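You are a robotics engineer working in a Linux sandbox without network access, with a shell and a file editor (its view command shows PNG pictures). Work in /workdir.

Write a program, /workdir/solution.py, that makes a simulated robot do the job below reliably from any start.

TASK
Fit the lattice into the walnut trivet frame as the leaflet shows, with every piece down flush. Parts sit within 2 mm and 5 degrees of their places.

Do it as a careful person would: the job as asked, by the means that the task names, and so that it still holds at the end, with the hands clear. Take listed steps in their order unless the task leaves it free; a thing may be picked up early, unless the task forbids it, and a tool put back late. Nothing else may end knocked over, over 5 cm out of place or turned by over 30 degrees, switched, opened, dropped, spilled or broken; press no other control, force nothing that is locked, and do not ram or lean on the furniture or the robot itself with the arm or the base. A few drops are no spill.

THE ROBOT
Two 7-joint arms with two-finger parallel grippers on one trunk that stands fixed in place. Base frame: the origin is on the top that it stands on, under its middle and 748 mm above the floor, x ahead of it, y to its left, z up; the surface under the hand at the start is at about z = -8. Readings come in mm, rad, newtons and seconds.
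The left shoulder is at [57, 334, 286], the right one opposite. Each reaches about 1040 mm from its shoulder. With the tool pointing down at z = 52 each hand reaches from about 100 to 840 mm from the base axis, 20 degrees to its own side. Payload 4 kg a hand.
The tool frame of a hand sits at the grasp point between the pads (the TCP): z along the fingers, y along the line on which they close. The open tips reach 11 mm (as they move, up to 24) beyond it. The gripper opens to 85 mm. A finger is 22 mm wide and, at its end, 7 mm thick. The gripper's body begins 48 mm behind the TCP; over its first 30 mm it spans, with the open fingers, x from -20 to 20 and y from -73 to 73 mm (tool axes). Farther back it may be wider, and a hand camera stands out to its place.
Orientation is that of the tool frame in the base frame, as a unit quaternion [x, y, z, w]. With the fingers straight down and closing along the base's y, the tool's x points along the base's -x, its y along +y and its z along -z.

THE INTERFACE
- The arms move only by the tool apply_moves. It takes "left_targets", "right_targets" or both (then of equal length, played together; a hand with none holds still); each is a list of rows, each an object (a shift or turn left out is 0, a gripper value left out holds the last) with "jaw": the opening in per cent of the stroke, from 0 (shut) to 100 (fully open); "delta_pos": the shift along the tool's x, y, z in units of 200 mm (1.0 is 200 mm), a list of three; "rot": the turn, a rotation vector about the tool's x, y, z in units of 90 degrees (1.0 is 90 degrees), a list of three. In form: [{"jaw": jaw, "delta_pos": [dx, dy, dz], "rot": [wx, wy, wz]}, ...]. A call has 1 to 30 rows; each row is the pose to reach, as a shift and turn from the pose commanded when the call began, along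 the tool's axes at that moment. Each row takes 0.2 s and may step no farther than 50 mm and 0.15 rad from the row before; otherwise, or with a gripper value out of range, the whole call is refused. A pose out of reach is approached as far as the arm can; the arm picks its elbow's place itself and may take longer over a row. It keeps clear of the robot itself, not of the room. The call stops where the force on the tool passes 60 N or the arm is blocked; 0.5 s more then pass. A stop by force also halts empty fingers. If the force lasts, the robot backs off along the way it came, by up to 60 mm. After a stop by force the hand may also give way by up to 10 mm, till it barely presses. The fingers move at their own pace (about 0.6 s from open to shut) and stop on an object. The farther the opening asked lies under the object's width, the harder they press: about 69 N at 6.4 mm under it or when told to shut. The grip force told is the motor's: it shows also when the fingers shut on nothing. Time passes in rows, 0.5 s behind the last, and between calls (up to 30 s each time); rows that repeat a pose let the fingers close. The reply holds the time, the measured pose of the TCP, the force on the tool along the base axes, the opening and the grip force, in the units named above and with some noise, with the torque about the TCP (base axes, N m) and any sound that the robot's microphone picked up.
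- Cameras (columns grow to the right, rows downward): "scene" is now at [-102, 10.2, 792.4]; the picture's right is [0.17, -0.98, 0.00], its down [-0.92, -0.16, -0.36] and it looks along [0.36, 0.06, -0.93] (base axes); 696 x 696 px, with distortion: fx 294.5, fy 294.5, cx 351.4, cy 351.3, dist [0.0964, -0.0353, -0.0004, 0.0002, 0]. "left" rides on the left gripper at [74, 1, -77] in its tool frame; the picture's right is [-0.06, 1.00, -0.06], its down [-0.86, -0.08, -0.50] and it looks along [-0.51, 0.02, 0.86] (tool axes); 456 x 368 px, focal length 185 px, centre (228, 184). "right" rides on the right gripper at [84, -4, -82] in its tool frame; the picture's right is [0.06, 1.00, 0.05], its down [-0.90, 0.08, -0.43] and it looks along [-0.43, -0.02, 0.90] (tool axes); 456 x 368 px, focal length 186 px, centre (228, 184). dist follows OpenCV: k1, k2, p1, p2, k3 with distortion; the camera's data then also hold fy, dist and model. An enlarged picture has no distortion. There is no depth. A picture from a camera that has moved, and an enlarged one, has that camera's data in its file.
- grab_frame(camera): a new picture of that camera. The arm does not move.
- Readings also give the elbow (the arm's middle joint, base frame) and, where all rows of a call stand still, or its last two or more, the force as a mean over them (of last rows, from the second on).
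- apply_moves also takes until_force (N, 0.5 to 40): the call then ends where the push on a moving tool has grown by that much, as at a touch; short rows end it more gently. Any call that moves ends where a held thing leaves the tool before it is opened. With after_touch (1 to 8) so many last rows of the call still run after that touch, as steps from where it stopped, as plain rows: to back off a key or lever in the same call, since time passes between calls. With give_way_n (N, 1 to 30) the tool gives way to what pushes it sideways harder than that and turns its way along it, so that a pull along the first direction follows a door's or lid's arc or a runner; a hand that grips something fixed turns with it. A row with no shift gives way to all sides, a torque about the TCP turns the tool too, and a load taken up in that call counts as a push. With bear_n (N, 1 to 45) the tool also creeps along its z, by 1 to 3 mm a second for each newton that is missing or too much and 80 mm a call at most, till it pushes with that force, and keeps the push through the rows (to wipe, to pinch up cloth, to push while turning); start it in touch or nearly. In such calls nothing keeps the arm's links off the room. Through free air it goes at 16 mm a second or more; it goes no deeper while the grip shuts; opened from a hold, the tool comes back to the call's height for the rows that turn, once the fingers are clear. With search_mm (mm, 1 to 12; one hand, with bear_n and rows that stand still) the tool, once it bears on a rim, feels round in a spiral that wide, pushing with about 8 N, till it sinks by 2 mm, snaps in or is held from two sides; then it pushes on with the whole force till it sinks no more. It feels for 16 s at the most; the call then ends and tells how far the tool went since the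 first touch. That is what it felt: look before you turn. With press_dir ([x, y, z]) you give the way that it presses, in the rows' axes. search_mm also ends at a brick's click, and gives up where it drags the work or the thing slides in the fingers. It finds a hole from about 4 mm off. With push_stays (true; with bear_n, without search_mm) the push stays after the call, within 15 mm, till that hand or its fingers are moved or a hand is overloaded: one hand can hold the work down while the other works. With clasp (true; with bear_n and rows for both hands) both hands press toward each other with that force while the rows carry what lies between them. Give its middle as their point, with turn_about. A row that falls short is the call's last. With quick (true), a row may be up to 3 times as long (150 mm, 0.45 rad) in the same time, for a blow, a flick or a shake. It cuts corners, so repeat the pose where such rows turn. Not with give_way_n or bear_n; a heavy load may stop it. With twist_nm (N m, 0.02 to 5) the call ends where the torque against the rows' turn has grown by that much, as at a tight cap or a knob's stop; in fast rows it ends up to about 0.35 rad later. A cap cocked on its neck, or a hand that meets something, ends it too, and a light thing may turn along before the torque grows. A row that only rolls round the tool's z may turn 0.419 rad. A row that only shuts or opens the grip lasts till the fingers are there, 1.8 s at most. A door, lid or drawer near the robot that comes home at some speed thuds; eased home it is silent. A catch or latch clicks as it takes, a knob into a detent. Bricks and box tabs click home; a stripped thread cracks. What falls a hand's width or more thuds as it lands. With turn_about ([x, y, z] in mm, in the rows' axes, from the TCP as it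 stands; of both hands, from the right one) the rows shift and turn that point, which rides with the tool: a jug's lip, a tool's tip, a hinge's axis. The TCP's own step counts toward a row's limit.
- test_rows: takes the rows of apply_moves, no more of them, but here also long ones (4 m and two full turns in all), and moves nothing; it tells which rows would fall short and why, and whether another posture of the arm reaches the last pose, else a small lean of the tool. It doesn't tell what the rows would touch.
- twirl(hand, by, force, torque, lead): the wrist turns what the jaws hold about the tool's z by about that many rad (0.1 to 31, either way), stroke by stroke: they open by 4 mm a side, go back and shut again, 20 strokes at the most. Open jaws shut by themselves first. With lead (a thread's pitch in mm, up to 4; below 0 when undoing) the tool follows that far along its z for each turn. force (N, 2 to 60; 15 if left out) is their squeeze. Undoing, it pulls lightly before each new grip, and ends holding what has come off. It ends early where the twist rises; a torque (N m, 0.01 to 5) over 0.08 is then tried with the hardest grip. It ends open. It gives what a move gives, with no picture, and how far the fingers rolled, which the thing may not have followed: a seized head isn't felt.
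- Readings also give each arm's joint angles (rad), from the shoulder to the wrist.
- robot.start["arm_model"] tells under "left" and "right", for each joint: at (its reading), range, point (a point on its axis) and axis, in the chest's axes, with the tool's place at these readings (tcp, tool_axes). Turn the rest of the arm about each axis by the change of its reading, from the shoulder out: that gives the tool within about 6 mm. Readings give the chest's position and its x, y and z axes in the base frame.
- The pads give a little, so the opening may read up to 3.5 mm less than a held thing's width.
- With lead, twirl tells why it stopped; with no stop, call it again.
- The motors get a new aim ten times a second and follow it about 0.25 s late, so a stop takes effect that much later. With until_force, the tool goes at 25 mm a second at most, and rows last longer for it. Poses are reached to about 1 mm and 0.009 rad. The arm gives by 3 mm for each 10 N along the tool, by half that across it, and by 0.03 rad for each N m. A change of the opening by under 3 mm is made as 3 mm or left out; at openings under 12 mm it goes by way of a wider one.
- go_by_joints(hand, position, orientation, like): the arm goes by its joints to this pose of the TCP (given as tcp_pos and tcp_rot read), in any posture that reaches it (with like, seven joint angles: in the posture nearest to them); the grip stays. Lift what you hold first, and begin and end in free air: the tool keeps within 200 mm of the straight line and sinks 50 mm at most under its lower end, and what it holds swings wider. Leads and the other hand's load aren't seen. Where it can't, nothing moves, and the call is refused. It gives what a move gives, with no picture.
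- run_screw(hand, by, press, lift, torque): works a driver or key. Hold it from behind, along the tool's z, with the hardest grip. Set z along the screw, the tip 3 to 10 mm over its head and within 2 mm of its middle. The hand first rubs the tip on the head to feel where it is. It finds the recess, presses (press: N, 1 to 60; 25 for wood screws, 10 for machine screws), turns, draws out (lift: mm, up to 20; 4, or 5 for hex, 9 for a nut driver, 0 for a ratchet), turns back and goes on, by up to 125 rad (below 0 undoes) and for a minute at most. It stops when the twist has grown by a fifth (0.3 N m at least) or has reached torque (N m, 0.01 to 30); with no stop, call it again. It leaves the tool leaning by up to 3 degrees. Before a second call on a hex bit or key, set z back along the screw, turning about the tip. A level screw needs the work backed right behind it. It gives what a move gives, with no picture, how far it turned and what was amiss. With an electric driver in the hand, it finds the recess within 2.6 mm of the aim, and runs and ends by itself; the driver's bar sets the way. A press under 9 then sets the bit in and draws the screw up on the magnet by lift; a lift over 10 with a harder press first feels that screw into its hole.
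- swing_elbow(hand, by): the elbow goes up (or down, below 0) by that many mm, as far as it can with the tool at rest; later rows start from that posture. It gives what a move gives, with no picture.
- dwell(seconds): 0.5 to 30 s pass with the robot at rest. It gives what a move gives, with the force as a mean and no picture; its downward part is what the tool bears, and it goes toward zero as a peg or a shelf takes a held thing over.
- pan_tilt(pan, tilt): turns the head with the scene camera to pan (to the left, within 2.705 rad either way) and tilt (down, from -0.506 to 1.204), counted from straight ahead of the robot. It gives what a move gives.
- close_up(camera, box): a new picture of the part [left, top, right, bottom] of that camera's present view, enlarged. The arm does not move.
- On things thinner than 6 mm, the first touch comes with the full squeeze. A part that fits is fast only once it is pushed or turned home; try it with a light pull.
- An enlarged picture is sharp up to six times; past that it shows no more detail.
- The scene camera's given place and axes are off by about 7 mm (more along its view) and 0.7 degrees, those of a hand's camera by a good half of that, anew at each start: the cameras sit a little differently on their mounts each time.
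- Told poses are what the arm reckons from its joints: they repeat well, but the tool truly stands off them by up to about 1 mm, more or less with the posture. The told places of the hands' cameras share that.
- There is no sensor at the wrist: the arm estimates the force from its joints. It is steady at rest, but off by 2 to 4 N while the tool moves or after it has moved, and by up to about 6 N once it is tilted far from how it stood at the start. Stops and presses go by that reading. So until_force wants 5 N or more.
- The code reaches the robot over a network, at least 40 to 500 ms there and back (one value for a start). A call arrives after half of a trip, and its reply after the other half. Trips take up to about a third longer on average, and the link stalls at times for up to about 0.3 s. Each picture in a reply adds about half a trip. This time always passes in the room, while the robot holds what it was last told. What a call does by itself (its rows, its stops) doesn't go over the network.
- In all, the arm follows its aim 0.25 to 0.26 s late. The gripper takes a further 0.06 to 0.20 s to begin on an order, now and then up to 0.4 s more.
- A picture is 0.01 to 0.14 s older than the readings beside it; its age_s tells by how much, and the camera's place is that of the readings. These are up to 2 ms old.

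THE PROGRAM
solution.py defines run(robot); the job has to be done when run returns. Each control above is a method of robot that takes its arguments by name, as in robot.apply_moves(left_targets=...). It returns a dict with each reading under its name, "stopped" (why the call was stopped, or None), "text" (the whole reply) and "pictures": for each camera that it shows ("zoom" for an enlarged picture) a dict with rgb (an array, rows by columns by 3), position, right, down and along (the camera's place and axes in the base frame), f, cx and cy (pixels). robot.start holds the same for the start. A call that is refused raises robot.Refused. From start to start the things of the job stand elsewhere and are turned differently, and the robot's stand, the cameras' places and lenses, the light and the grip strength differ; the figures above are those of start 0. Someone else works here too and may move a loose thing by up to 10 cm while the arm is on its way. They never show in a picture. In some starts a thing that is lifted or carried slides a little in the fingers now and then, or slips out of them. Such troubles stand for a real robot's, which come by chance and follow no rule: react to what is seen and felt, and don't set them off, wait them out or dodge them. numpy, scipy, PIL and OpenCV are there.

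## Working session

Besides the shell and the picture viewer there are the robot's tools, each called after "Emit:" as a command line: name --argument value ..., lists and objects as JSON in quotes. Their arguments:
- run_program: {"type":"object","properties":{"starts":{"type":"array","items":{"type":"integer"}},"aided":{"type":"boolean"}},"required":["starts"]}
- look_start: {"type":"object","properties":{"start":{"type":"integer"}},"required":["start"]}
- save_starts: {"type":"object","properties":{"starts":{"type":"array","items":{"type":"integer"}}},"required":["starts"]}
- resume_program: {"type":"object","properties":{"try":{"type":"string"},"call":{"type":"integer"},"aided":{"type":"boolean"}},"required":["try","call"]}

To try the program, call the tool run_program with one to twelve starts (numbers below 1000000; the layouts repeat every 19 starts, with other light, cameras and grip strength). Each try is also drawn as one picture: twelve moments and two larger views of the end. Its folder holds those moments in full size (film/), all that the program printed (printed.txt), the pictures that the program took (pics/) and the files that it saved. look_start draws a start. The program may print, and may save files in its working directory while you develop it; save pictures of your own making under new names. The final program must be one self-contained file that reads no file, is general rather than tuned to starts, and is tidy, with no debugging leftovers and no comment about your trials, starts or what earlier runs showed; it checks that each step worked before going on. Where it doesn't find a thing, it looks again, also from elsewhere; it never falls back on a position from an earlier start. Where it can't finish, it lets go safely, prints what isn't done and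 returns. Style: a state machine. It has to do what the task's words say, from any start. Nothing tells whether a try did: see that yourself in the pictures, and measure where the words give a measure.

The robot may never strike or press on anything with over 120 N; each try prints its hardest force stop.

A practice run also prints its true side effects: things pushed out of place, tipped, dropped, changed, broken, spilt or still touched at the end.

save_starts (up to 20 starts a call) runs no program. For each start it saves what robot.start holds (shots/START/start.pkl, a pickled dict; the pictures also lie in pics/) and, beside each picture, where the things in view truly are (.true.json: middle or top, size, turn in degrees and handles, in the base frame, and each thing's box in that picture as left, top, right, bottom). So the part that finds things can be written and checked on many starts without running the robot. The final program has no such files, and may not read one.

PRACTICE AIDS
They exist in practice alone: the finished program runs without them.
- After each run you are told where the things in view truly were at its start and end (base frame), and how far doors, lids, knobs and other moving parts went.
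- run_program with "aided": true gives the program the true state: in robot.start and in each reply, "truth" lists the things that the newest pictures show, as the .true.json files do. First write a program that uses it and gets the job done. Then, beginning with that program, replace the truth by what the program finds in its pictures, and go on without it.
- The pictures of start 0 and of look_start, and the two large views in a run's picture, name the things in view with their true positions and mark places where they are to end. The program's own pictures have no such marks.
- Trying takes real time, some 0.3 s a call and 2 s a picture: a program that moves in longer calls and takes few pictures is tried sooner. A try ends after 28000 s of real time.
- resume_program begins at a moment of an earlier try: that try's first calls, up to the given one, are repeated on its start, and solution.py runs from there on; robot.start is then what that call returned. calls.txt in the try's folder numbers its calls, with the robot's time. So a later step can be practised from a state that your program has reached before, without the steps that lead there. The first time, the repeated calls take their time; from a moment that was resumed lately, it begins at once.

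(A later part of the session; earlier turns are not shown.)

```bash
cd /workdir && cat src/50_plan.py
```

```text
# ---------------------------------------------------------------- planning

HOVER = 62.0
RELEASE_OPENING = 13
HANDOVER_COST = 4.0
DETOURS = ((0, 0, 30), (0, 0, 80), (0, 0, 200), (60, 0, 0), (-60, 0, 10))


@dataclass(eq=False)
class Hold:
    """A way to hold a part: the tool's pose and the way out in the part's axes, and the width between the pads."""
    tool: np.ndarray
    outward: np.ndarray
    width: float
    cost: float = 0.0
    to_ground: bool = False

    def backed_off(self, distance):
        return pose(distance * self.outward) @ self.tool

    @property
    def offset(self):
        return apply(self.tool, tip_reach(self.width) * EZ)[0]

    def giving_cost(self):
        """Low where it leaves the part's middle free for the other hand."""
        inward = max(self.tool[0, 2] * np.sign(self.offset), 0)
        return np.interp(abs(self.offset), (0, 28, 45), (2.5, 0.3, 0)) + 4 * inward


@functools.lru_cache(maxsize=None)
def holds_from(shape, face):
    """Holds from one of a part's four long faces; even faces are the narrow ones."""
    length, thick, height = shape.half
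    top, width = (thick, 2 * height) if face % 2 else (height, 2 * thick)
    depths = ((2 * thick - 0.7, 0.0), (3.8, 1.5)) if face % 2 else ((10.0, 0.0), (7.5, 0.5), (5.5, 1.5))
    offsets = [x for x in (0, 7, 14, 22, 46, 60) if x < length - 14] + [length - 11]
    side, holds = turn(face * np.pi / 2 * EX), []
    for x, lean, flip, (depth, cost) in itertools.product(sorted({*offsets, *np.negative(offsets)}),
                                                          np.radians(range(-45, 46, 15)), (0.0, np.pi), depths):
        if abs(x + PAD_HALF * np.sign(lean) * np.cos(lean)) < length - 3:
            tips = pose((x, 0, top - depth + PAD_HALF * abs(np.sin(lean)))) @ turn(lean * EY) @ turn(flip * EZ)
            holds.append(Hold(side @ tips @ FINGERS_DOWN @ pose(-tip_reach(width) * EZ), side[:3, 2], width,
                              cost + 1.2 * abs(lean) + 1.5 * lean ** 2 + 0.004 * abs(x), depth > 2 * top - 1))
    return holds


@dataclass(eq=False)
class Approach:
    """An arm's way to a hold on a part at some pose, with its posture a little way off."""
    cost: float
    arm: Arm = None
    hold: Hold = None
    target: np.ndarray = None
    q: np.ndarray = None
    opening: int = RELEASE_OPENING
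    part: Body = None

    def __lt__(self, other):
        return self.cost < other.cost

    def __bool__(self):
        return bool(np.isfinite(self.cost))


NO_WAY = Approach(np.inf)


class Planner:
    """Finds holds, postures and routes that keep clear of what is known."""

    FAR = 25.0

    def __init__(self, rig, scene):
        self.rig, self.scene = rig, scene

    def obstacles(self, arm, other_q=None, without=None):
        other = arm.other
        return [*self.scene.things(without), MAST, *other.bulk(other_q), *([other.held()] if other.load else [])]

    def distances(self, points, obstacles, reach):
        flat = points.reshape(-1, 3)
        found, low, high = np.full(len(flat), reach), flat.min(0), flat.max(0)
        for obstacle in obstacles:
            box = obstacle.corners(reach)
            if (box.min(0) < high).all() and (box.max(0) > low).all():
                near = np.flatnonzero(((flat > box.min(0)) & (flat < box.max(0))).all(1))
                spare = 6.0 * (obstacle is self.scene.leaflet)
                found[near] = np.minimum(found[near], obstacle.distance(flat[near]) - spare)
        return np.minimum(found, self.scene.table.elbow_room(flat)).reshape(points.shape[:-1])

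    def hand_room(self, tools, opening, obstacles, load=None):
        """The least clearance of the hand and its load at each pose; bulkier pieces count as a little larger."""
        points = hand_points(round(opening))
        spare = np.interp(tip_reach(opening) - points[:, 2], (22, 55), (0, 5))
        if load:
            carried = np.concatenate([load.corners(), apply(load.pose, load.shape.points[::3])])
            points, spare = np.concatenate([points, carried]), np.pad(spare, (0, len(carried)))
        world = points @ tools[:, :3, :3].transpose(0, 2, 1) + tools[:, None, :3, 3]
        above = world[..., 2] - self.scene.table_z + np.where(spare > 0, 0, 6)
        return (np.minimum(self.distances(world, obstacles, self.FAR), above) - spare).min(1)

    def arm_room(self, arm, q, obstacles):
        tools, joints, _ = arm.kinematics.forward(q)
        centres, radii = arm_balls(joints, tools)
        room = np.minimum(self.distances(centres, obstacles, 100.0), centres[..., 2] - self.scene.table_z) - radii
        return np.minimum(room[:, 8:].min(1), (arm.column.distance(centres[:, 19:]) - radii[19:]).min(1))

    def reach(self, arm, tools, offs, obstacles):
        """What it costs the arm to get from the poses offs to the tool poses, and its postures at offs."""
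        costs, postures = np.full(len(tools), np.inf), np.zeros((len(tools), 7))
        for roll in (0.0, 0.9, -0.9):
            rest = np.flatnonzero(costs > 0.8)
            if not len(rest):
                break
            q, there = arm.kinematics.postures(tools[rest], roll)
            q_off, near = arm.kinematics.solve(offs[rest], q)
            room = np.minimum(self.arm_room(arm, q, obstacles), self.arm_room(arm, q_off, obstacles))
            slack = np.minimum(arm.kinematics.slack(q), arm.kinematics.slack(q_off))
            cost = 0.5 * abs(roll) + 5 * np.maximum(0.25 - slack, 0) + 0.05 * np.maximum(20 - room, 0)
            cost += 3 * np.maximum(0.3 - np.abs(q[:, 5]), 0) + 2 * np.maximum(np.abs(q_off[:, 4]) - 1.7, 0)
            cost += 0.06 * np.abs(q_off - arm.q).max(1)
            usable = there & near & (room > 0) & (slack > 0.04) & (np.abs(q - q_off).max(1) < 0.7)
            better = usable & (cost < costs[rest])
            costs[rest[better]], postures[rest[better]] = cost[better], q_off[better]
        return costs, postures

    def clear_posture(self, arm, tools, costs):
        """The posture for the best of the tool poses that leave the hand room all round; None if there is none."""
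        obstacles = self.obstacles(arm)
        effort, postures = self.reach(arm, tools, tools, obstacles)
        effort[self.hand_room(tools, FULL_OPENING, [*obstacles, arm.column]) < 18] = np.inf
        return postures[np.argmin(costs + effort)] if np.isfinite(effort).any() else None

    def viewpoint(self, arm, eye, target):
        """A posture in which the hand's camera looks past the fingers at the target, from near the eye."""
        steps, tools, costs = np.arange(-300, 301, 60), [], []
        for shift, yaw in itertools.product(block(steps, steps, (0,)), np.radians(range(-120, 181, 60))):
            axes = (tool_down(eye, np.pi + yaw) @ arm.mount)[:3, :3]
            tilt = Rotation.align_vectors([target - eye - shift], [axes @ (0, -0.2, 1)])[0]
            tools.append(pose(eye + shift, tilt.as_matrix() @ axes) @ inv(arm.mount))
            costs.append(np.linalg.norm(shift) / 100 + 0.5 * abs(yaw) + tilt.magnitude())
        tools = np.array(tools)
        wall = self.scene.table.elbow_room(tools[:, :3, 3] - 200 * tools[:, :3, 2])
        return self.clear_posture(arm, tools, costs + 0.05 * np.maximum(130 - wall, 0))

    def lookout(self, arm):
        """A posture out of the way, from which the hand's camera overlooks the arm's side of the table."""
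        spots = self.scene.table.spots(np.linspace(-0.9, 0.9, 19), np.linspace(-0.9, 0.9, 13))
        own = (SIDE[arm.hand] * spots[:, 1] > 0) & (np.linalg.norm(spots, axis=1) < 1000)
        return self.viewpoint(arm, np.array([490.0, SIDE[arm.hand] * 550, 490]), spots[own].mean(0))

    def seatings(self, arm, holds, seat):
        """For each hold, the best way for the arm to bring the part to its seat."""
        best, obstacles = [NO_WAY] * len(holds), [*self.scene.fixtures(), MAST, *arm.other.bulk(arm.other.rest)]
        for target in seat.poses(self.scene.frame.pose):
            tools = raised(target @ np.array([hold.tool for hold in holds]), 14.0)
            upright = np.flatnonzero((tools[:, 2, 2] < -0.55) & (np.abs(tools[:, 2, 1]) < 0.3))
            if len(upright):
                costs, postures = self.reach(arm, tools[upright], raised(tools[upright], HOVER - 14), obstacles)
                costs[self.hand_room(tools[upright], RELEASE_OPENING, [*obstacles[1:], arm.column]) < 2] = np.inf
                for i, cost, q in zip(upright, costs, postures):
                    share = abs(holds[i].offset) / self.scene.kit.parts[seat.kind].half[0]
                    best[i] = min(best[i], Approach(cost + share + 3 * share ** 2, arm, holds[i], target, q))
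        return best

    def onward_costs(self, arm, holds, seat):
        """For each hold, what it costs to get the part from there to its seat, if need be through the other hand."""
        if seat is None:
            return np.array([0.02 * abs(hold.offset) for hold in holds])
        shape = self.scene.kit.parts[seat.kind]
        plain = [hold for face in (0, 2) for hold in holds_from(shape, face)
                 if hold.cost < 1.2 and abs(hold.offset) < 1]
        relay = min(way.cost + hold.cost for way, hold in zip(self.seatings(arm.other, plain, seat), plain))
        relay = HANDOVER_COST + min(relay, HANDOVER_COST)
        upside_down = [seat.kind != "cherry" and hold.outward @ seat.pose[2, :3] < -0.5 for hold in holds]
        return np.minimum([way.cost for way in self.seatings(arm, holds, seat)],
                          [relay + hold.giving_cost() + 5 * wrong for hold, wrong in zip(holds, upside_down)])

    def pickup(self, arm, part, seat, shunned, shift=(0, 0, 0)):
        """The best way for the arm to pick the part up. Pads that close on its faces also roll it a little."""
        best = NO_WAY
        obstacles = self.obstacles(arm, arm.other.rest, part)
        for roll, face in itertools.product(np.radians((0, 14, -14, 28, -28)), range(4)):
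            target, extra = pose(shift) @ part.pose @ turn(roll * EX), 9 * abs(roll)
            holds = holds_from(part.shape, face)
            if extra > best.cost or (roll and face % 2) or (target[:3, :3] @ holds[0].outward)[2] < 0.6:
                continue
            tools = target @ np.array([hold.tool for hold in holds])
            lift = pose(HOVER * target[:3, :3] @ holds[0].outward)
            costs, postures = self.reach(arm, tools, lift @ tools, obstacles)
            costs += extra + np.array([hold.cost for hold in holds]) + self.onward_costs(arm, holds, seat)
            for hand, tool in shunned:
                apart = np.linalg.norm((tools - tool)[:, :3, 3], axis=1)
                alike = (apart < 12) & (tools[:, :3, 0] @ tool[:3, 0] > 0.9)
                costs += (hand == arm.hand) * (0.7 * (apart < 100) + 2.5 * alike)
            for i in np.argsort(costs):
                if costs[i] >= best.cost:
                    break
                way = np.array(between(tools[i], lift @ tools[i], (0, 0.15, 0.5, 1)))
                for play, cost in ((14, 0.0), (7, 0.6)):
                    opening = max(round(holds[i].width + play + 12 * abs(roll)), RELEASE_OPENING)
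                    room = self.hand_room(way, opening, [*obstacles, arm.column]).min()
                    if room > 0.4:
                        cost += costs[i] + 0.35 * max(4 - room, 0)
                        best = min(best, Approach(cost, arm, holds[i], target, postures[i], opening, part))
        return best

    def fingertip(self, arm, points, part):
        """The best way to set one finger's tip on each of the points in turn; its target is the first tool pose."""
        yaws = heading(part.pose) + np.arange(8) * np.pi / 4
        options = list(itertools.product(yaws, (0.0, 0.25, -0.25, 0.55, -0.55), (1, -1)))
        tip = np.array([PAD_HALF, (RELEASE_OPENING + FINGER_THICK) / 2, -tip_reach(RELEASE_OPENING)])
        tools = np.array([[tool_down(point, yaw) @ turn(lean * EY) @ pose(tip * (np.sign(lean), finger, 1))
                           for yaw, lean, finger in options] for point in points])
        obstacles = self.obstacles(arm, arm.other.rest, part)
        costs = np.array([4 * abs(lean) for _, lean, _ in options])
        for stage in tools[::-1]:
            cost, postures = self.reach(arm, stage, raised(stage, 30.0), obstacles)
            room = self.hand_room(raised(stage, 2.0), RELEASE_OPENING, [*obstacles, arm.column])
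            costs += np.where(room > 1, cost + 0.1 * np.maximum(5 - room, 0), np.inf)
        best = costs.argmin()
        return Approach(costs[best], arm, None, tools[0, best], postures[best], part=part)

    def drag(self, part, seat):
        """A way to draw a hemmed-in part, by a finger on its top, to where it can be picked up; and the shift."""
        arms, along = self.rig.arms.values(), unit(part.pose[:3, 0] * (1, 1, 0))
        obstacles = [*self.scene.things(part), MAST, *(arm.column for arm in arms)]
        outline = apply(part.pose, part.shape.points) + 1.5 * EZ
        beside = part.centre + block((-28, 0, 28), (-36, -26, -16, 16, 26, 36), (0,)) @ [along, np.cross(EZ, along), EZ]
        headings = np.radians([*np.arange(0, 360, 22.5), -4, 4, 176, 184])
        shifts = np.array([d * rot(angle * EZ) @ along for d in (20, 35, 60, 100, 150, 220) for angle in headings])
        rooms = self.distances(outline + np.linspace(0, shifts, 16)[:, :, None], obstacles, self.FAR).min(2)
        shifts = shifts[rooms.min(0) > min(rooms[0, 0], 0.0) - 0.6]
        if not len(shifts):
            return NO_WAY, None
        merit = (self.distances(beside + shifts[:, None], obstacles, self.FAR) > 1).mean(1)
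        merit -= np.linalg.norm(shifts, axis=1) / 400
        top, first = part.centre + np.abs(part.pose[2, 1:3]) @ part.shape.half[1:] * EZ, None
        for shift in shifts[np.argsort(-merit)[:24]]:
            if self.scene.table.holds(top + shift) \
                    and (way := min(self.fingertip(arm, np.linspace(top, top + shift, 4), part) for arm in arms)):
                if any(self.pickup(arm, part, seat, [], shift) for arm in arms):
                    return way, shift
                first = first or (way, shift)
        return first or (NO_WAY, None)

    def free_spot(self, arm):
        """The best way to set the arm's load down on a clear part of the table."""
        random, half, grip = np.random.default_rng(0), arm.load.shape.half, arm.grip
        upright = turn(np.arctan2(grip.outward[1], grip.outward[2]) * EX)
        height = self.scene.table_z + np.abs(grip.outward) @ half
        targets = np.array([pose((x, y, height)) @ turn(yaw * EZ) @ upright
                            for x, y, yaw in random.uniform((150, -520, -np.pi), (620, 520, np.pi), (600, 3))])
        tools, obstacles = targets @ grip.tool, self.obstacles(arm)
        costs, postures = self.reach(arm, tools, raised(tools, HOVER), obstacles)
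        costs += 0.05 * (half[0] + 40 - self.distances(targets[:, :3, 3], [*obstacles, arm.column], half[0] + 40))
        costs += 0.001 * (np.abs(targets[:, 1, 3]) + np.linalg.norm((tools - arm.tool)[:, :3, 3], axis=1))
        for i in np.argsort(costs)[:80]:
            room = self.hand_room(raised(tools[[i]], 5), grip.width + 10, [*obstacles, arm.column], arm.load)[0]
            if room > 5 and self.scene.table.holds(targets[i, :3, 3]):
                return Approach(costs[i], arm, grip, targets[i], postures[i])
        return NO_WAY

    def rooms(self, arm, q, obstacles):
        """The clearance of the arm, and that of the hand with its load, in each of the postures."""
        tools = arm.kinematics.forward(q)[0]
        return np.array([self.arm_room(arm, q, obstacles),
                         self.hand_room(tools, arm.opening, [*obstacles, arm.column], arm.load)])

    def way_up(self, arm, height):
        """The clearest pose straight above the hand, up to the given height."""
        tools = np.array([raised(arm.aim, rise) for rise in np.linspace(max(height - arm.aim[2, 3], 0), 0, 12)])
        return tools[self.hand_room(tools, arm.opening, self.obstacles(arm), arm.load).clip(None, 8).argmax()]

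    def passable(self, arm, a, b, obstacles, margin):
        """Whether the swing from one posture to another keeps clear; near its ends it may be as close as they are."""
        q = np.linspace(a, b, 3 + int(np.abs((b - a) * (1, 1, 1, 1, 0.6, 0.6, 0.3)).max() / 0.03))
        path = arm.kinematics.forward(q)[0][:, :3, 3]
        astray = np.linalg.norm(path - np.linspace(path[0], path[-1], len(q)), axis=1).max()
        if astray > 180 or path[:, 2].min() < path[[0, -1], 2].min() - 40:
            return False
        rooms = self.rooms(arm, q, obstacles)
        excused = [rooms[:, [end]] - 1 + 0.15 * np.maximum(np.linalg.norm(path - path[end], axis=1) - 70, 0)
                   for end in (0, -1)]
        return bool((rooms >= np.minimum(np.minimum(*excused), margin)).all())

    def waypoints(self, arm, goal, obstacles):
        """Clear postures near the start, the goal and their middle, and ahead of the robot."""
        kinematics, side = arm.kinematics, SIDE[arm.hand]
        seeds = np.repeat(np.linspace(arm.q, goal, 3), len(DETOURS), axis=0)
        tools = kinematics.forward(seeds)[0]
        tools[:, :3, 3] += np.tile(DETOURS, (3, 1))
        near, found = kinematics.solve(tools, seeds)
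        ahead = np.array([tool_down(place, np.pi) for place in ((380, side * 300, 330), (300, side * 60, 200))])
        neutral = [np.append(q[:6], spin) for q in kinematics.postures(ahead, 0.0)[0] for spin in (arm.q[6], goal[6])]
        postures = np.array([*near[found], *neutral])
        over_table = self.scene.table.holds(kinematics.forward(postures)[0][:, :3, 3], 60) | (arm.load is None)
        return postures[over_table & (self.rooms(arm, postures, obstacles).min(0) > 6)]

    def route(self, arm, goal, barred=()):
        """Postures to go through on the way to the goal posture; None if there is no clear way."""
        obstacles = self.obstacles(arm)
        nodes = [arm.q, goal, *self.waypoints(arm, goal, obstacles)]
        return self.connect(arm, nodes, obstacles, barred, 12.0) or self.connect(arm, nodes, obstacles, barred, 6.0)

    def connect(self, arm, nodes, obstacles, barred, margin):
        """The shortest chain of postures from the first to the second that keeps the margin."""
        queue, seen = [(0.0, (0,))], set()
        while queue:
            cost, chain = heapq.heappop(queue)
            leg = [nodes[i] for i in chain[-2:]]
            if chain[-1] in seen or any(np.abs(np.subtract(leg, bar)).max() < 0.08 for bar in barred) \
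                    or (len(leg) == 2 and not self.passable(arm, *leg, obstacles, margin)):
                continue
            if chain[-1] == 1:
                return [nodes[i] for i in chain[1:]]
            seen.add(chain[-1])
            for i, node in enumerate(nodes):
                heapq.heappush(queue, (cost + 0.4 + np.abs(node - leg[-1]).max(), (*chain, i)))
        return None

    def handover(self, giver, seat, shunned):
        """The giver's and the taker's ways to a place where the part can change hands."""
        taker, shape, grip = giver.other, giver.load.shape, giver.grip
        holds = [hold for face in range(4) for hold in holds_from(shape, face)]
        costs = self.onward_costs(taker, holds, seat)
        costs += [hold.cost + 0.5 * abs(hold.outward @ grip.outward) for hold in holds]
        width, tries = round(grip.width), 0
        leaving = np.concatenate([apply(grip.backed_off(d), hand_points(width + 10)) for d in (0, 10, 25, 45)])
        staying = Body(hand_shape(width), grip.tool)
        for hold in (holds[i] for i in np.argsort(costs) if holds[i] not in shunned):
            if abs(hold.offset - grip.offset) < 25:
                continue
            opening = round(hold.width + 12)
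            coming = np.concatenate([apply(hold.backed_off(d), hand_points(opening)) for d in (0, 10, 25, 45)])
            if min(staying.distance(coming).min(), Body(hand_shape(opening), hold.tool).distance(leaving).min()) < 3.5:
                continue
            if (ways := self.meeting(giver, hold, opening, len(shunned))) or (tries := tries + 1) > 12:
                return ways
        return None

    def meeting(self, giver, hold, opening, attempt):
        """A pose of the part, low over the table, at which both hands have room for their holds."""
        random, count, grip = np.random.default_rng(attempt), 1200, giver.grip
        across = unit(grip.tool[:3, 2] - hold.tool[:3, 2] + 0.01 * (hold.offset - grip.offset) * EX)
        level = Rotation.align_vectors([-SIDE[giver.hand] * EY], [across])[0]
        turns = Rotation.from_euler("yxz", random.uniform(-1, 1, (4 * count, 3)) * (np.pi, 0.3, 0.8)) * level
        sag = np.maximum(turns.apply(grip.tool[:3, 2])[:, 2], turns.apply(hold.tool[:3, 2])[:, 2])
        chosen = np.argsort(sag)[:count]
        targets = np.tile(np.eye(4), (count, 1, 1))
        targets[:, :3, :3] = turns[chosen].as_matrix()
        targets[:, :3, 3] = random.uniform((200, -260, 85), (600, 260, 260), (count, 3)) + self.scene.table_z * EZ
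        over_work = np.linalg.norm(targets[:, :2, 3] - self.scene.frame.centre[:2], axis=1) < 150
        costs = sag[chosen] + 0.008 * targets[:, 2, 3] + 0.5 * over_work
        obstacles, columns = [*self.scene.things(), MAST], [arm.column for arm in self.rig.arms.values()]
        sides, postures = ((giver, grip, 0.0), (giver.other, hold, HOVER)), []
        for arm, way, off in sides:
            cost, q = self.reach(arm, targets @ way.backed_off(HOVER - off), targets @ way.backed_off(off), obstacles)
            costs += cost
            postures.append(q)
        for i in np.argsort(costs)[:min(60, np.isfinite(costs).sum())]:
            corners = giver.load.at(targets[i]).corners()
            hands = np.array([targets[i] @ way.backed_off(d) for way in (grip, hold) for d in (0, HOVER)])
            room = min(self.hand_room(hands, 30, obstacles + columns).min(),
                       self.distances(corners, obstacles, self.FAR).min(),
                       corners[:, 2].min() - self.scene.table_z - 50)
            if room > 15 and self.arm_room(giver, postures[0][i], giver.other.bulk(postures[1][i]))[0] > 25:
                return [Approach(costs[i], arm, way, targets[i], q[i], opening)
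                        for (arm, way, _), q in zip(sides, postures)]
        return None
```

Emit:
run_program --starts '[30010,30011,30014,30018,30001,30002,30003,30004,30005,30006,30007,30008]' --aided false

```text
start 30010: the program ran to its end; ended at 650 s after 705 calls; force stops 0; side effects: none; picture: runs/029_start30010/film.png
truly, at the start (base frame, mm): long lattice strip middle [350.0, 458.0, 7.0], turned -1.0 degrees; long lattice strip middle [602.0, 348.0, 10.0], turned -68.0 degrees; long lattice strip middle [669.0, 286.0, 17.0], turned 60.0 degrees; long lattice strip middle [716.0, 259.0, 17.0], turned 60.0 degrees; cherry corner brace middle [82.0, 150.0, 7.0], turned -139.0 degrees; cherry corner brace middle [268.0, 276.0, 7.0], turned 61.0 degrees; cherry corner brace middle [167.0, 113.0, 7.0], turned 33.0 degrees; cherry corner brace middle [147.0, -152.0, 17.0], turned -141.0 degrees; red notched brace middle [312.0, -100.0, 7.0], turned 105.0 degrees; red notched brace middle [105.0, -188.0, 17.0], turned 115.0 degrees; walnut trivet frame middle [385.0, 137.0, 23.0], turned -139.0 degrees; trivet leaflet middle [528.0, -163.0, 123.0], turned -141.0 degrees; brace holder middle [152.0, -71.0, 5.0], turned -140.0 degrees
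truly, at the end (base frame, mm): 
The far lower strip is in.
The near lower strip is in.
The left upper strip is in.
The right upper strip is in.
The lower red brace is in.
The upper red brace is in.
The far left corner brace is in.
The far right corner brace is in.
The near left corner brace is in.
The near right corner brace is in.
Done: every piece is in and down flush.

start 30011: the program ran to its end; ended at 790 s after 772 calls; force stops 0; side effects: none; picture: runs/029_start30011/film.png
truly, at the start (base frame, mm): long lattice strip middle [766.0, 181.0, 0.0], turned -5.0 degrees; long lattice strip middle [690.0, -123.0, 0.0], turned -8.0 degrees; long lattice strip middle [791.0, 28.0, 9.0], turned 2.0 degrees; long lattice strip middle [793.0, -22.0, 9.0], turned 2.0 degrees; cherry corner brace middle [280.0, -112.0, 0.0], turned -105.0 degrees; cherry corner brace middle [349.0, -73.0, 0.0], turned 94.0 degrees; cherry corner brace middle [454.0, 191.0, 0.0], turned -155.0 degrees; cherry corner brace middle [124.0, -9.0, 0.0], turned -47.0 degrees; red notched brace middle [196.0, -198.0, 0.0], turned -65.0 degrees; red notched brace middle [223.0, -15.0, 9.0], turned 3.0 degrees; trivet leaflet middle [464.0, -294.0, 123.0], turned -174.0 degrees; walnut trivet frame middle [515.0, 30.0, 15.0], turned -174.0 degrees; brace holder middle [272.0, 42.0, -1.0], turned -177.0 degrees
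truly, at the end (base frame, mm): 
The far lower strip is in.
INSERT: the part slipped out of the fingers
The near lower strip is in.
The left upper strip is in.
The right upper strip is in.
The lower red brace is in.
PICK: the part slipped out of the fingers
The upper red brace is in.
The far left corner brace is in.
The far right corner brace is in.
The near left corner brace is in.
The near right corner brace is in.
Done: every piece is in and down flush.

start 30014: the program ran to its end; ended at 961 s after 723 calls; force stops 0; side effects: none; picture: runs/029_start30014/film.png
truly, at the start (base frame, mm): long lattice strip middle [758.0, 154.0, 1.0], turned -106.0 degrees; long lattice strip middle [686.0, -41.0, 2.0], turned 96.0 degrees; long lattice strip middle [845.0, -38.0, 10.0], turned 19.0 degrees; long lattice strip middle [861.0, -83.0, 10.0], turned 19.0 degrees; cherry corner brace middle [364.0, 188.0, 1.0], turned 107.0 degrees; cherry corner brace middle [286.0, 203.0, 1.0], turned 33.0 degrees; cherry corner brace middle [201.0, -231.0, 1.0], turned -54.0 degrees; cherry corner brace middle [385.0, -116.0, 1.0], turned -63.0 degrees; red notched brace middle [79.0, -32.0, 1.0], turned -93.0 degrees; red notched brace middle [191.0, -48.0, 10.0], turned 10.0 degrees; trivet leaflet middle [572.0, -275.0, 134.0], turned -179.0 degrees; walnut trivet frame middle [522.0, 7.0, 15.0], turned -176.0 degrees; brace holder middle [232.0, 13.0, 0.0], turned -170.0 degrees
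truly, at the end (base frame, mm): long lattice strip middle [524.0, -23.0, 18.0], turned -176.0 degrees; long lattice strip middle [520.0, 37.0, 18.0], turned 4.0 degrees; long lattice strip middle [552.0, 9.0, 18.0], turned 94.0 degrees; long lattice strip middle [493.0, 5.0, 18.0], turned 94.0 degrees; cherry corner brace middle [459.0, 62.0, 18.0], turned 49.0 degrees; cherry corner brace middle [586.0, -48.0, 18.0], turned -131.0 degrees; cherry corner brace middle [467.0, -57.0, 18.0], turned -41.0 degrees; cherry corner brace middle [578.0, 71.0, 18.0], turned -41.0 degrees; red notched brace middle [522.0, 7.0, 18.0], turned 139.0 degrees; red notched brace middle [523.0, 7.0, 18.0], turned 49.0 degrees; trivet leaflet middle [572.0, -275.0, 134.0], turned -179.0 degrees
The far lower strip is in.
The near lower strip is in.
The left upper strip is in.
The right upper strip is in.
The lower red brace is in.
The upper red brace is in.
The far left corner brace is in.
PICK: the part slipped out of the fingers
The far right corner brace is in.
The near left corner brace is in.
The near right corner brace is in.
Done: every piece is in and down flush.

start 30018: the program ran to its end; ended at 1091 s after 693 calls; force stops 0; side effects: none; picture: runs/029_start30018/film.png
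truly, at the start (base frame, mm): long lattice strip middle [272.0, -200.0, 13.0], turned -29.0 degrees; long lattice strip middle [233.0, -106.0, 15.0], turned -178.0 degrees; long lattice strip middle [231.0, -57.0, 15.0], turned -178.0 degrees; long lattice strip middle [229.0, -8.0, 15.0], turned -178.0 degrees; cherry corner brace middle [634.0, 171.0, 0.0], turned 88.0 degrees; cherry corner brace middle [636.0, 30.0, 6.0], turned -93.0 degrees; cherry corner brace middle [630.0, -154.0, 6.0], turned -175.0 degrees; cherry corner brace middle [667.0, 213.0, 6.0], turned -109.0 degrees; red notched brace middle [748.0, 197.0, 6.0], turned 98.0 degrees; red notched brace middle [825.0, 105.0, 15.0], turned -170.0 degrees; trivet leaflet middle [463.0, 366.0, 127.0], turned 0.0 degrees; walnut trivet frame middle [494.0, 66.0, 21.0], turned 4.0 degrees; strip holder middle [232.0, -82.0, 5.0], turned 2.0 degrees
truly, at the end (base frame, mm): long lattice strip middle [497.0, 36.0, 23.0], turned 4.0 degrees; long lattice strip middle [492.0, 96.0, 23.0], turned -176.0 degrees; long lattice strip middle [464.0, 64.0, 23.0], turned -86.0 degrees; long lattice strip middle [525.0, 69.0, 23.0], turned -86.0 degrees; cherry corner brace middle [560.0, 10.0, 23.0], turned 49.0 degrees; cherry corner brace middle [439.0, 1.0, 23.0], turned -41.0 degrees; cherry corner brace middle [550.0, 132.0, 23.0], turned 140.0 degrees; cherry corner brace middle [429.0, 122.0, 23.0], turned -130.0 degrees; red notched brace middle [495.0, 66.0, 23.0], turned 49.0 degrees; red notched brace middle [495.0, 66.0, 23.0], turned 140.0 degrees; trivet leaflet middle [463.0, 366.0, 127.0], turned 0.0 degrees
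The far lower strip is in.
The near lower strip is in.
The left upper strip is in.
The right upper strip is in.
The lower red brace is in.
The upper red brace is in.
The far left corner brace is in.
The far right corner brace is in.
The near left corner brace is in.
The near right corner brace is in.
Done: every piece is in and down flush.

start 30001: the program ran to its end; ended at 657 s after 633 calls; force stops 0; side effects: none; picture: runs/029_start30001/film.png
truly, at the start (base frame, mm): long lattice strip middle [498.0, 163.0, 1.0], turned 94.0 degrees; long lattice strip middle [448.0, 364.0, 1.0], turned 110.0 degrees; long lattice strip middle [276.0, 293.0, 10.0], turned 99.0 degrees; long lattice strip middle [326.0, 301.0, 10.0], turned 99.0 degrees; cherry corner brace middle [212.0, -36.0, 1.0], turned 137.0 degrees; cherry corner brace middle [421.0, -142.0, 1.0], turned -3.0 degrees; cherry corner brace middle [231.0, -223.0, 1.0], turned -54.0 degrees; cherry corner brace middle [536.0, -318.0, 1.0], turned -175.0 degrees; red notched brace middle [237.0, -139.0, 10.0], turned -178.0 degrees; red notched brace middle [452.0, -323.0, 10.0], turned 102.0 degrees; brace holder middle [387.0, -284.0, 0.0], turned -78.0 degrees; walnut trivet frame middle [369.0, -5.0, 16.0], turned -83.0 degrees; trivet leaflet middle [642.0, 6.0, 119.0], turned -81.0 degrees; strip holder middle [252.0, 289.0, 0.0], turned -81.0 degrees
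truly, at the end (base frame, mm): long lattice strip middle [338.0, -8.0, 18.0], turned 96.0 degrees; long lattice strip middle [399.0, -1.0, 18.0], turned 96.0 degrees; long lattice strip middle [372.0, -36.0, 18.0], turned 6.0 degrees; long lattice strip middle [365.0, 26.0, 18.0], turned 7.0 degrees; cherry corner brace middle [423.0, 64.0, 18.0], turned 141.0 degrees; cherry corner brace middle [314.0, -74.0, 18.0], turned -39.0 degrees; cherry corner brace middle [437.0, -60.0, 18.0], turned 51.0 degrees; cherry corner brace middle [300.0, 50.0, 18.0], turned -128.0 degrees; red notched brace middle [368.0, -6.0, 18.0], turned -38.0 degrees; red notched brace middle [368.0, -5.0, 18.0], turned 51.0 degrees
The far lower strip is in.
The near lower strip is in.
The left upper strip is in.
The right upper strip is in.
The lower red brace is in.
The upper red brace is in.
The far left corner brace is in.
The far right corner brace is in.
The near left corner brace is in.
The near right corner brace is in.
Done: every piece is in and down flush.

start 30002: the program ran to its end; ended at 656 s after 688 calls; force stops 0; side effects: none; picture: runs/029_start30002/film.png
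truly, at the start (base frame, mm): long lattice strip middle [161.0, 24.0, 6.0], turned -60.0 degrees; long lattice strip middle [505.0, 283.0, 6.0], turned 79.0 degrees; long lattice strip middle [339.0, 316.0, 15.0], turned 110.0 degrees; long lattice strip middle [390.0, 335.0, 15.0], turned 110.0 degrees; cherry corner brace middle [192.0, -357.0, 6.0], turned -144.0 degrees; cherry corner brace middle [451.0, -219.0, 11.0], turned -138.0 degrees; cherry corner brace middle [120.0, -126.0, 6.0], turned 116.0 degrees; cherry corner brace middle [500.0, -355.0, 6.0], turned -170.0 degrees; red notched brace middle [192.0, -127.0, 6.0], turned -89.0 degrees; red notched brace middle [395.0, -356.0, 15.0], turned 88.0 degrees; trivet leaflet middle [664.0, 21.0, 136.0], turned -87.0 degrees; walnut trivet frame middle [358.0, -15.0, 21.0], turned -88.0 degrees; brace holder middle [338.0, -298.0, 4.0], turned -92.0 degrees; strip holder middle [314.0, 307.0, 4.0], turned -70.0 degrees
truly, at the end (base frame, mm): 
The far lower strip is in.
The near lower strip is in.
The left upper strip is in.
The right upper strip is in.
The lower red brace is in.
The upper red brace is in.
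The far left corner brace is in.
The far right corner brace is in.
The near left corner brace is in.
The near right corner brace is in.
Done: every piece is in and down flush.

start 30003: the program ran to its end; ended at 617 s after 640 calls; force stops 0; side effects: none; picture: runs/029_start30003/film.png
truly, at the start (base frame, mm): long lattice strip middle [202.0, 387.0, 5.0], turned 33.0 degrees; long lattice strip middle [57.0, 155.0, 0.0], turned -108.0 degrees; long lattice strip middle [354.0, 324.0, 8.0], turned 81.0 degrees; long lattice strip middle [401.0, 317.0, 8.0], turned 81.0 degrees; cherry corner brace middle [126.0, 211.0, 0.0], turned -100.0 degrees; cherry corner brace middle [101.0, -196.0, 0.0], turned -119.0 degrees; cherry corner brace middle [339.0, -129.0, 5.0], turned 28.0 degrees; cherry corner brace middle [116.0, -21.0, 0.0], turned -13.0 degrees; red notched brace middle [342.0, -62.0, 0.0], turned 170.0 degrees; red notched brace middle [299.0, -242.0, 8.0], turned 91.0 degrees; trivet leaflet middle [534.0, -25.0, 114.0], turned -103.0 degrees; walnut trivet frame middle [277.0, 92.0, 13.0], turned -93.0 degrees; brace holder middle [247.0, -194.0, -2.0], turned -89.0 degrees; strip holder middle [331.0, 328.0, -2.0], turned -99.0 degrees
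truly, at the end (base frame, mm): long lattice strip middle [248.0, 93.0, 16.0], turned -93.0 degrees; long lattice strip middle [306.0, 91.0, 16.0], turned -93.0 degrees; long lattice strip middle [275.0, 63.0, 16.0], turned -3.0 degrees; long lattice strip middle [278.0, 121.0, 16.0], turned -3.0 degrees; cherry corner brace middle [221.0, 152.0, 16.0], turned -138.0 degrees; cherry corner brace middle [337.0, 147.0, 16.0], turned 132.0 degrees; cherry corner brace middle [332.0, 31.0, 16.0], turned 42.0 degrees; cherry corner brace middle [216.0, 37.0, 16.0], turned -48.0 degrees; red notched brace middle [277.0, 92.0, 16.0], turned 132.0 degrees; red notched brace middle [277.0, 92.0, 16.0], turned 42.0 degrees; strip holder middle [331.0, 327.0, -2.0], turned -99.0 degrees
The far lower strip is in.
The near lower strip is in.
The left upper strip is in.
The right upper strip is in.
The lower red brace is in.
The upper red brace is in.
The far left corner brace is in.
The far right corner brace is in.
The near left corner brace is in.
The near right corner brace is in.
Done: every piece is in and down flush.

start 30004: the program ran to its end; ended at 693 s after 719 calls; force stops 0; side effects: none; picture: runs/029_start30004/film.png
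truly, at the start (base frame, mm): long lattice strip middle [471.0, 367.0, 2.0], turned 106.0 degrees; long lattice strip middle [189.0, 156.0, -4.0], turned 83.0 degrees; long lattice strip middle [344.0, 340.0, 12.0], turned 93.0 degrees; long lattice strip middle [395.0, 343.0, 12.0], turned 93.0 degrees; cherry corner brace middle [239.0, -62.0, 15.0], turned -165.0 degrees; cherry corner brace middle [492.0, -114.0, 2.0], turned -138.0 degrees; cherry corner brace middle [115.0, -170.0, 2.0], turned 86.0 degrees; cherry corner brace middle [236.0, -161.0, 2.0], turned 159.0 degrees; red notched brace middle [353.0, -128.0, 12.0], turned -165.0 degrees; red notched brace middle [436.0, -226.0, 12.0], turned 101.0 degrees; brace holder middle [371.0, -185.0, 1.0], turned -79.0 degrees; walnut trivet frame middle [354.0, 65.0, 17.0], turned -87.0 degrees; trivet leaflet middle [644.0, 87.0, 128.0], turned -89.0 degrees; strip holder middle [318.0, 339.0, 1.0], turned -87.0 degrees
truly, at the end (base frame, mm): 
The far lower strip is in.
PICK: the fingers didn't close on the part
The near lower strip is in.
The left upper strip is in.
The right upper strip is in.
The lower red brace is in.
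The upper red brace is in.
The far left corner brace is in.
The far right corner brace is in.
The near left corner brace is in.
The near right corner brace is in.
Done: every piece is in and down flush.

start 30005: the program ran to its end; ended at 841 s after 647 calls; force stops 0; side effects: none; picture: runs/029_start30005/film.png
truly, at the start (base frame, mm): long lattice strip middle [215.0, 147.0, 3.0], turned -95.0 degrees; long lattice strip middle [333.0, 167.0, 12.0], turned 91.0 degrees; long lattice strip middle [382.0, 168.0, 12.0], turned 91.0 degrees; long lattice strip middle [430.0, 169.0, 12.0], turned 91.0 degrees; cherry corner brace middle [174.0, -363.0, 3.0], turned -100.0 degrees; cherry corner brace middle [499.0, -161.0, 15.0], turned 83.0 degrees; cherry corner brace middle [396.0, -249.0, 3.0], turned 153.0 degrees; cherry corner brace middle [270.0, -419.0, 3.0], turned 107.0 degrees; red notched brace middle [203.0, -168.0, 3.0], turned 39.0 degrees; red notched brace middle [463.0, -457.0, 12.0], turned 98.0 degrees; walnut trivet frame middle [374.0, -83.0, 17.0], turned -86.0 degrees; strip holder middle [358.0, 167.0, 2.0], turned -89.0 degrees; trivet leaflet middle [653.0, 16.0, 131.0], turned -77.0 degrees; brace holder middle [404.0, -414.0, 2.0], turned -82.0 degrees
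truly, at the end (base frame, mm): long lattice strip middle [344.0, -84.0, 20.0], turned -86.0 degrees; long lattice strip middle [405.0, -80.0, 20.0], turned 94.0 degrees; long lattice strip middle [373.0, -52.0, 20.0], turned 4.0 degrees; long lattice strip middle [376.0, -112.0, 20.0], turned 4.0 degrees; cherry corner brace middle [319.0, -146.0, 20.0], turned -41.0 degrees; cherry corner brace middle [311.0, -27.0, 20.0], turned 49.0 degrees; cherry corner brace middle [431.0, -18.0, 20.0], turned 139.0 degrees; cherry corner brace middle [438.0, -138.0, 20.0], turned -131.0 degrees; red notched brace middle [375.0, -82.0, 20.0], turned 139.0 degrees; red notched brace middle [375.0, -82.0, 20.0], turned 48.0 degrees; brace holder middle [404.0, -414.0, 2.0], turned -82.0 degrees
The far lower strip is in.
The near lower strip is in.
The left upper strip is in.
The right upper strip is in.
The lower red brace is in.
The upper red brace is in.
The far left corner brace is in.
The far right corner brace is in.
The near left corner brace is in.
The near right corner brace is in.
Done: every piece is in and down flush.

start 30006: the program ran to its end; ended at 668 s after 699 calls; force stops 0; side effects: none; picture: runs/029_start30006/film.png
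truly, at the start (base frame, mm): long lattice strip middle [119.0, 148.0, 4.0], turned -20.0 degrees; long lattice strip middle [543.0, 173.0, 4.0], turned 103.0 degrees; long lattice strip middle [270.0, 274.0, 14.0], turned 99.0 degrees; long lattice strip middle [321.0, 282.0, 14.0], turned 99.0 degrees; cherry corner brace middle [248.0, -355.0, 13.0], turned -162.0 degrees; cherry corner brace middle [226.0, -57.0, 4.0], turned -70.0 degrees; cherry corner brace middle [327.0, -428.0, -2.0], turned -158.0 degrees; cherry corner brace middle [178.0, -127.0, -2.0], turned 96.0 degrees; red notched brace middle [513.0, -341.0, 4.0], turned -38.0 degrees; red notched brace middle [392.0, -350.0, 14.0], turned 90.0 degrees; trivet leaflet middle [677.0, -152.0, 125.0], turned -92.0 degrees; walnut trivet frame middle [375.0, -24.0, 19.0], turned -90.0 degrees; brace holder middle [335.0, -296.0, 3.0], turned -90.0 degrees
truly, at the end (base frame, mm): long lattice strip middle [344.0, -24.0, 22.0], turned -90.0 degrees; long lattice strip middle [407.0, -24.0, 22.0], turned 90.0 degrees; long lattice strip middle [376.0, 9.0, 22.0], turned 0.0 degrees; long lattice strip middle [376.0, -56.0, 22.0], turned 0.0 degrees; cherry corner brace middle [440.0, 40.0, 22.0], turned 135.0 degrees; cherry corner brace middle [439.0, -88.0, 22.0], turned -135.0 degrees; cherry corner brace middle [311.0, -88.0, 22.0], turned 135.0 degrees; cherry corner brace middle [312.0, 41.0, 22.0], turned -135.0 degrees; red notched brace middle [376.0, -23.0, 22.0], turned -45.0 degrees; red notched brace middle [376.0, -23.0, 22.0], turned -136.0 degrees
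The far lower strip is in.
The near lower strip is in.
The left upper strip is in.
The right upper strip is in.
The lower red brace is in.
The upper red brace is in.
The far left corner brace is in.
The far right corner brace is in.
The near left corner brace is in.
The near right corner brace is in.
Done: every piece is in and down flush.

start 30007: the program ran to its end; ended at 708 s after 726 calls; force stops 0; side effects: none; picture: runs/029_start30007/film.png
truly, at the start (base frame, mm): long lattice strip middle [245.0, 377.0, 14.0], turned 169.0 degrees; long lattice strip middle [335.0, 549.0, 15.0], turned -167.0 degrees; long lattice strip middle [481.0, 410.0, 19.0], turned 62.0 degrees; long lattice strip middle [529.0, 385.0, 19.0], turned 62.0 degrees; cherry corner brace middle [216.0, 38.0, 2.0], turned 82.0 degrees; cherry corner brace middle [364.0, -297.0, 2.0], turned -173.0 degrees; cherry corner brace middle [528.0, -137.0, 2.0], turned 147.0 degrees; cherry corner brace middle [192.0, -108.0, 9.0], turned 46.0 degrees; red notched brace middle [545.0, 128.0, 2.0], turned -112.0 degrees; red notched brace middle [425.0, -181.0, 19.0], turned 86.0 degrees; strip holder middle [458.0, 423.0, 8.0], turned -118.0 degrees; walnut trivet frame middle [382.0, 131.0, 25.0], turned -94.0 degrees; brace holder middle [369.0, -122.0, 8.0], turned -94.0 degrees; trivet leaflet middle [696.0, 148.0, 132.0], turned -93.0 degrees
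truly, at the end (base frame, mm): long lattice strip middle [350.0, 132.0, 27.0], turned 86.0 degrees; long lattice strip middle [416.0, 128.0, 27.0], turned 86.0 degrees; long lattice strip middle [385.0, 164.0, 27.0], turned -4.0 degrees; long lattice strip middle [381.0, 97.0, 27.0], turned -4.0 degrees; cherry corner brace middle [312.0, 69.0, 27.0], turned -49.0 degrees; cherry corner brace middle [321.0, 201.0, 27.0], turned -139.0 degrees; cherry corner brace middle [445.0, 59.0, 27.0], turned -139.0 degrees; cherry corner brace middle [453.0, 193.0, 27.0], turned 131.0 degrees; red notched brace middle [383.0, 130.0, 27.0], turned -49.0 degrees; red notched brace middle [383.0, 130.0, 27.0], turned 41.0 degrees; strip holder middle [458.0, 423.0, 8.0], turned -118.0 degrees
The far lower strip is in.
The near lower strip is in.
The left upper strip is in.
The right upper strip is in.
The lower red brace is in.
The upper red brace is in.
The far left corner brace is in.
The far right corner brace is in.
The near left corner brace is in.
The near right corner brace is in.
Done: every piece is in and down flush.

start 30008: the program ran to its end; ended at 979 s after 895 calls; force stops 0; side effects: none; picture: runs/029_start30008/film.png
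truly, at the start (base frame, mm): long lattice strip middle [-1.0, 515.0, 3.0], turned -65.0 degrees; long lattice strip middle [400.0, 628.0, -4.0], turned 90.0 degrees; long lattice strip middle [300.0, 558.0, 12.0], turned 95.0 degrees; long lattice strip middle [352.0, 563.0, 12.0], turned 95.0 degrees; cherry corner brace middle [146.0, 43.0, 3.0], turned 128.0 degrees; cherry corner brace middle [501.0, -160.0, 3.0], turned -105.0 degrees; cherry corner brace middle [186.0, -45.0, 3.0], turned 67.0 degrees; cherry corner brace middle [63.0, -128.0, 3.0], turned 47.0 degrees; red notched brace middle [427.0, -105.0, 3.0], turned 97.0 degrees; red notched brace middle [357.0, -65.0, 12.0], turned 98.0 degrees; strip holder middle [273.0, 556.0, 1.0], turned -85.0 degrees; brace holder middle [292.0, -19.0, 1.0], turned -82.0 degrees; walnut trivet frame middle [286.0, 243.0, 18.0], turned -85.0 degrees; trivet leaflet middle [563.0, 304.0, 120.0], turned -90.0 degrees
truly, at the end (base frame, mm): long lattice strip middle [318.0, 246.0, 21.0], turned 95.0 degrees; long lattice strip middle [253.0, 240.0, 21.0], turned 95.0 degrees; long lattice strip middle [283.0, 276.0, 21.0], turned 5.0 degrees; long lattice strip middle [289.0, 211.0, 21.0], turned 5.0 degrees; cherry corner brace middle [226.0, 173.0, 21.0], turned 140.0 degrees; cherry corner brace middle [345.0, 314.0, 21.0], turned -40.0 degrees; cherry corner brace middle [357.0, 183.0, 21.0], turned 50.0 degrees; cherry corner brace middle [214.0, 303.0, 21.0], turned -130.0 degrees; red notched brace middle [286.0, 244.0, 21.0], turned 140.0 degrees; red notched brace middle [286.0, 244.0, 21.0], turned -130.0 degrees; trivet leaflet middle [563.0, 304.0, 120.0], turned -90.0 degrees; strip holder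 middle [273.0, 556.0, 1.0], turned -85.0 degrees
The far lower strip is in.
The near lower strip is in.
The left upper strip is in.
The right upper strip is in.
The lower red brace is in.
The upper red brace is in.
The far left corner brace is in.
The far right corner brace is in.
INSERT: the part slipped out of the fingers
INSERT: the left arm has no clear way
INSERT: the left arm has no clear way
INSERT: the left arm has no clear way
The near left corner brace is in.
The near right corner brace is in.
Done: every piece is in and down flush.
```

View /workdir/runs/029_start30010/film.png

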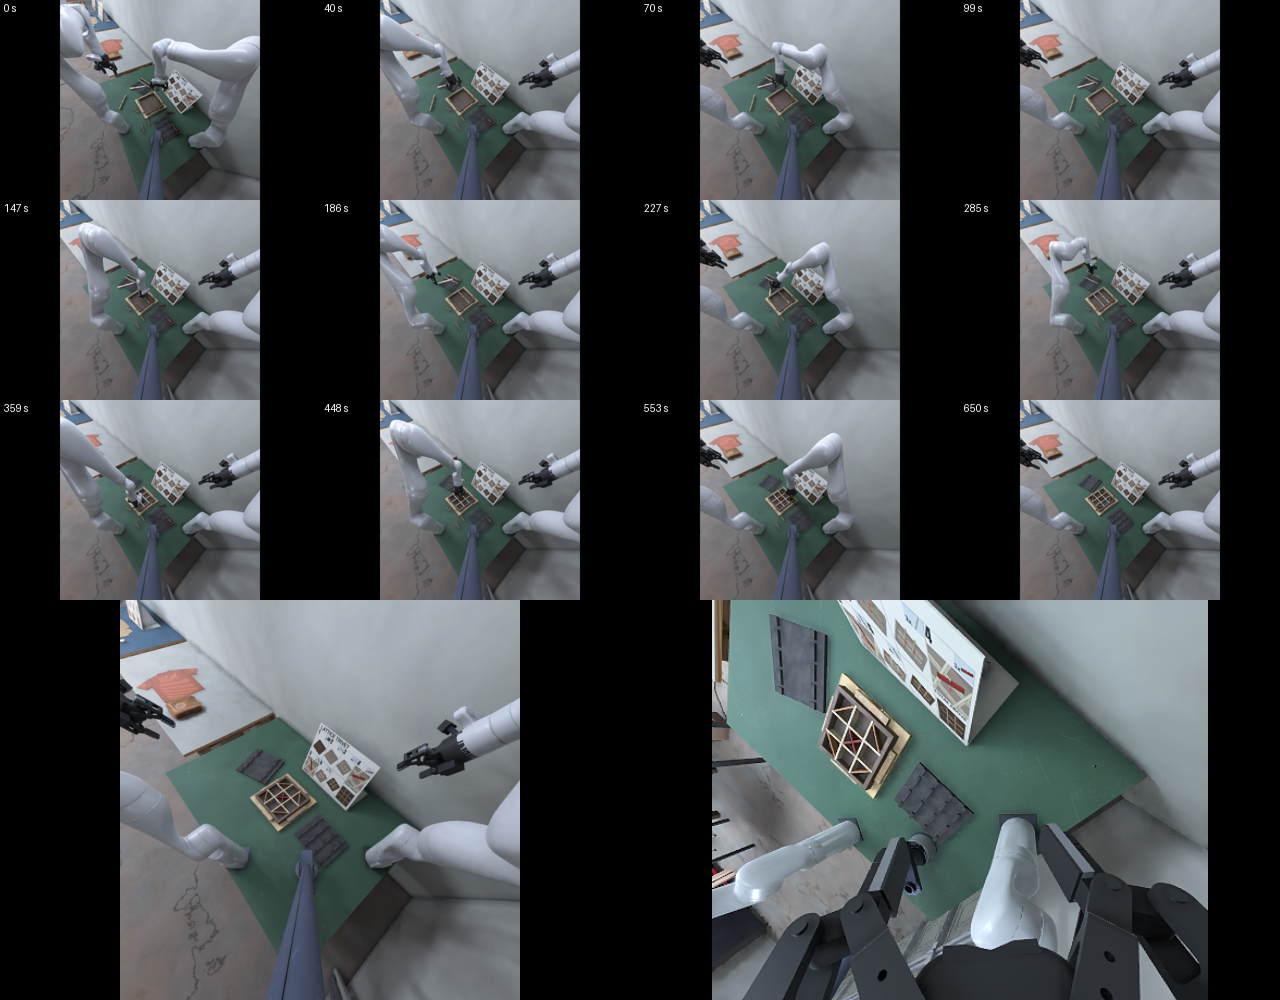

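```bash
cd /workdir; ls runs/029_start30008 runs/029_start30008/film; ls runs/029_start30008/pics | tail -8; grep -n -i "refus\|no way" runs/029_start30008/calls.txt | cut -c1-260 | head -40; for s in runs/029_*; do echo $s $(grep -c -i "refus" $s/calls.txt); done
```

```text
runs/029_start30008:
calls.txt
film
film.png
pics
printed.txt
solution.py

runs/029_start30008/film:
00_0s.png
01_35s.png
02_84s.png
03_134s.png
04_172s.png
05_216s.png
06_323s.png
07_401s.png
08_499s.png
09_623s.png
10_876s.png
11_979s.png
939_zoom.json
939_zoom.png
940_zoom.json
940_zoom.png
941_zoom.json
941_zoom.png
942_zoom.json
942_zoom.png
runs/029_start30001 0
runs/029_start30002 0
runs/029_start30003 0
runs/029_start30004 0
runs/029_start30005 0
runs/029_start30006 0
runs/029_start30007 0
runs/029_start30008 0
runs/029_start30010 0
runs/029_start30011 0
runs/029_start30014 0
runs/029_start30018 0
```

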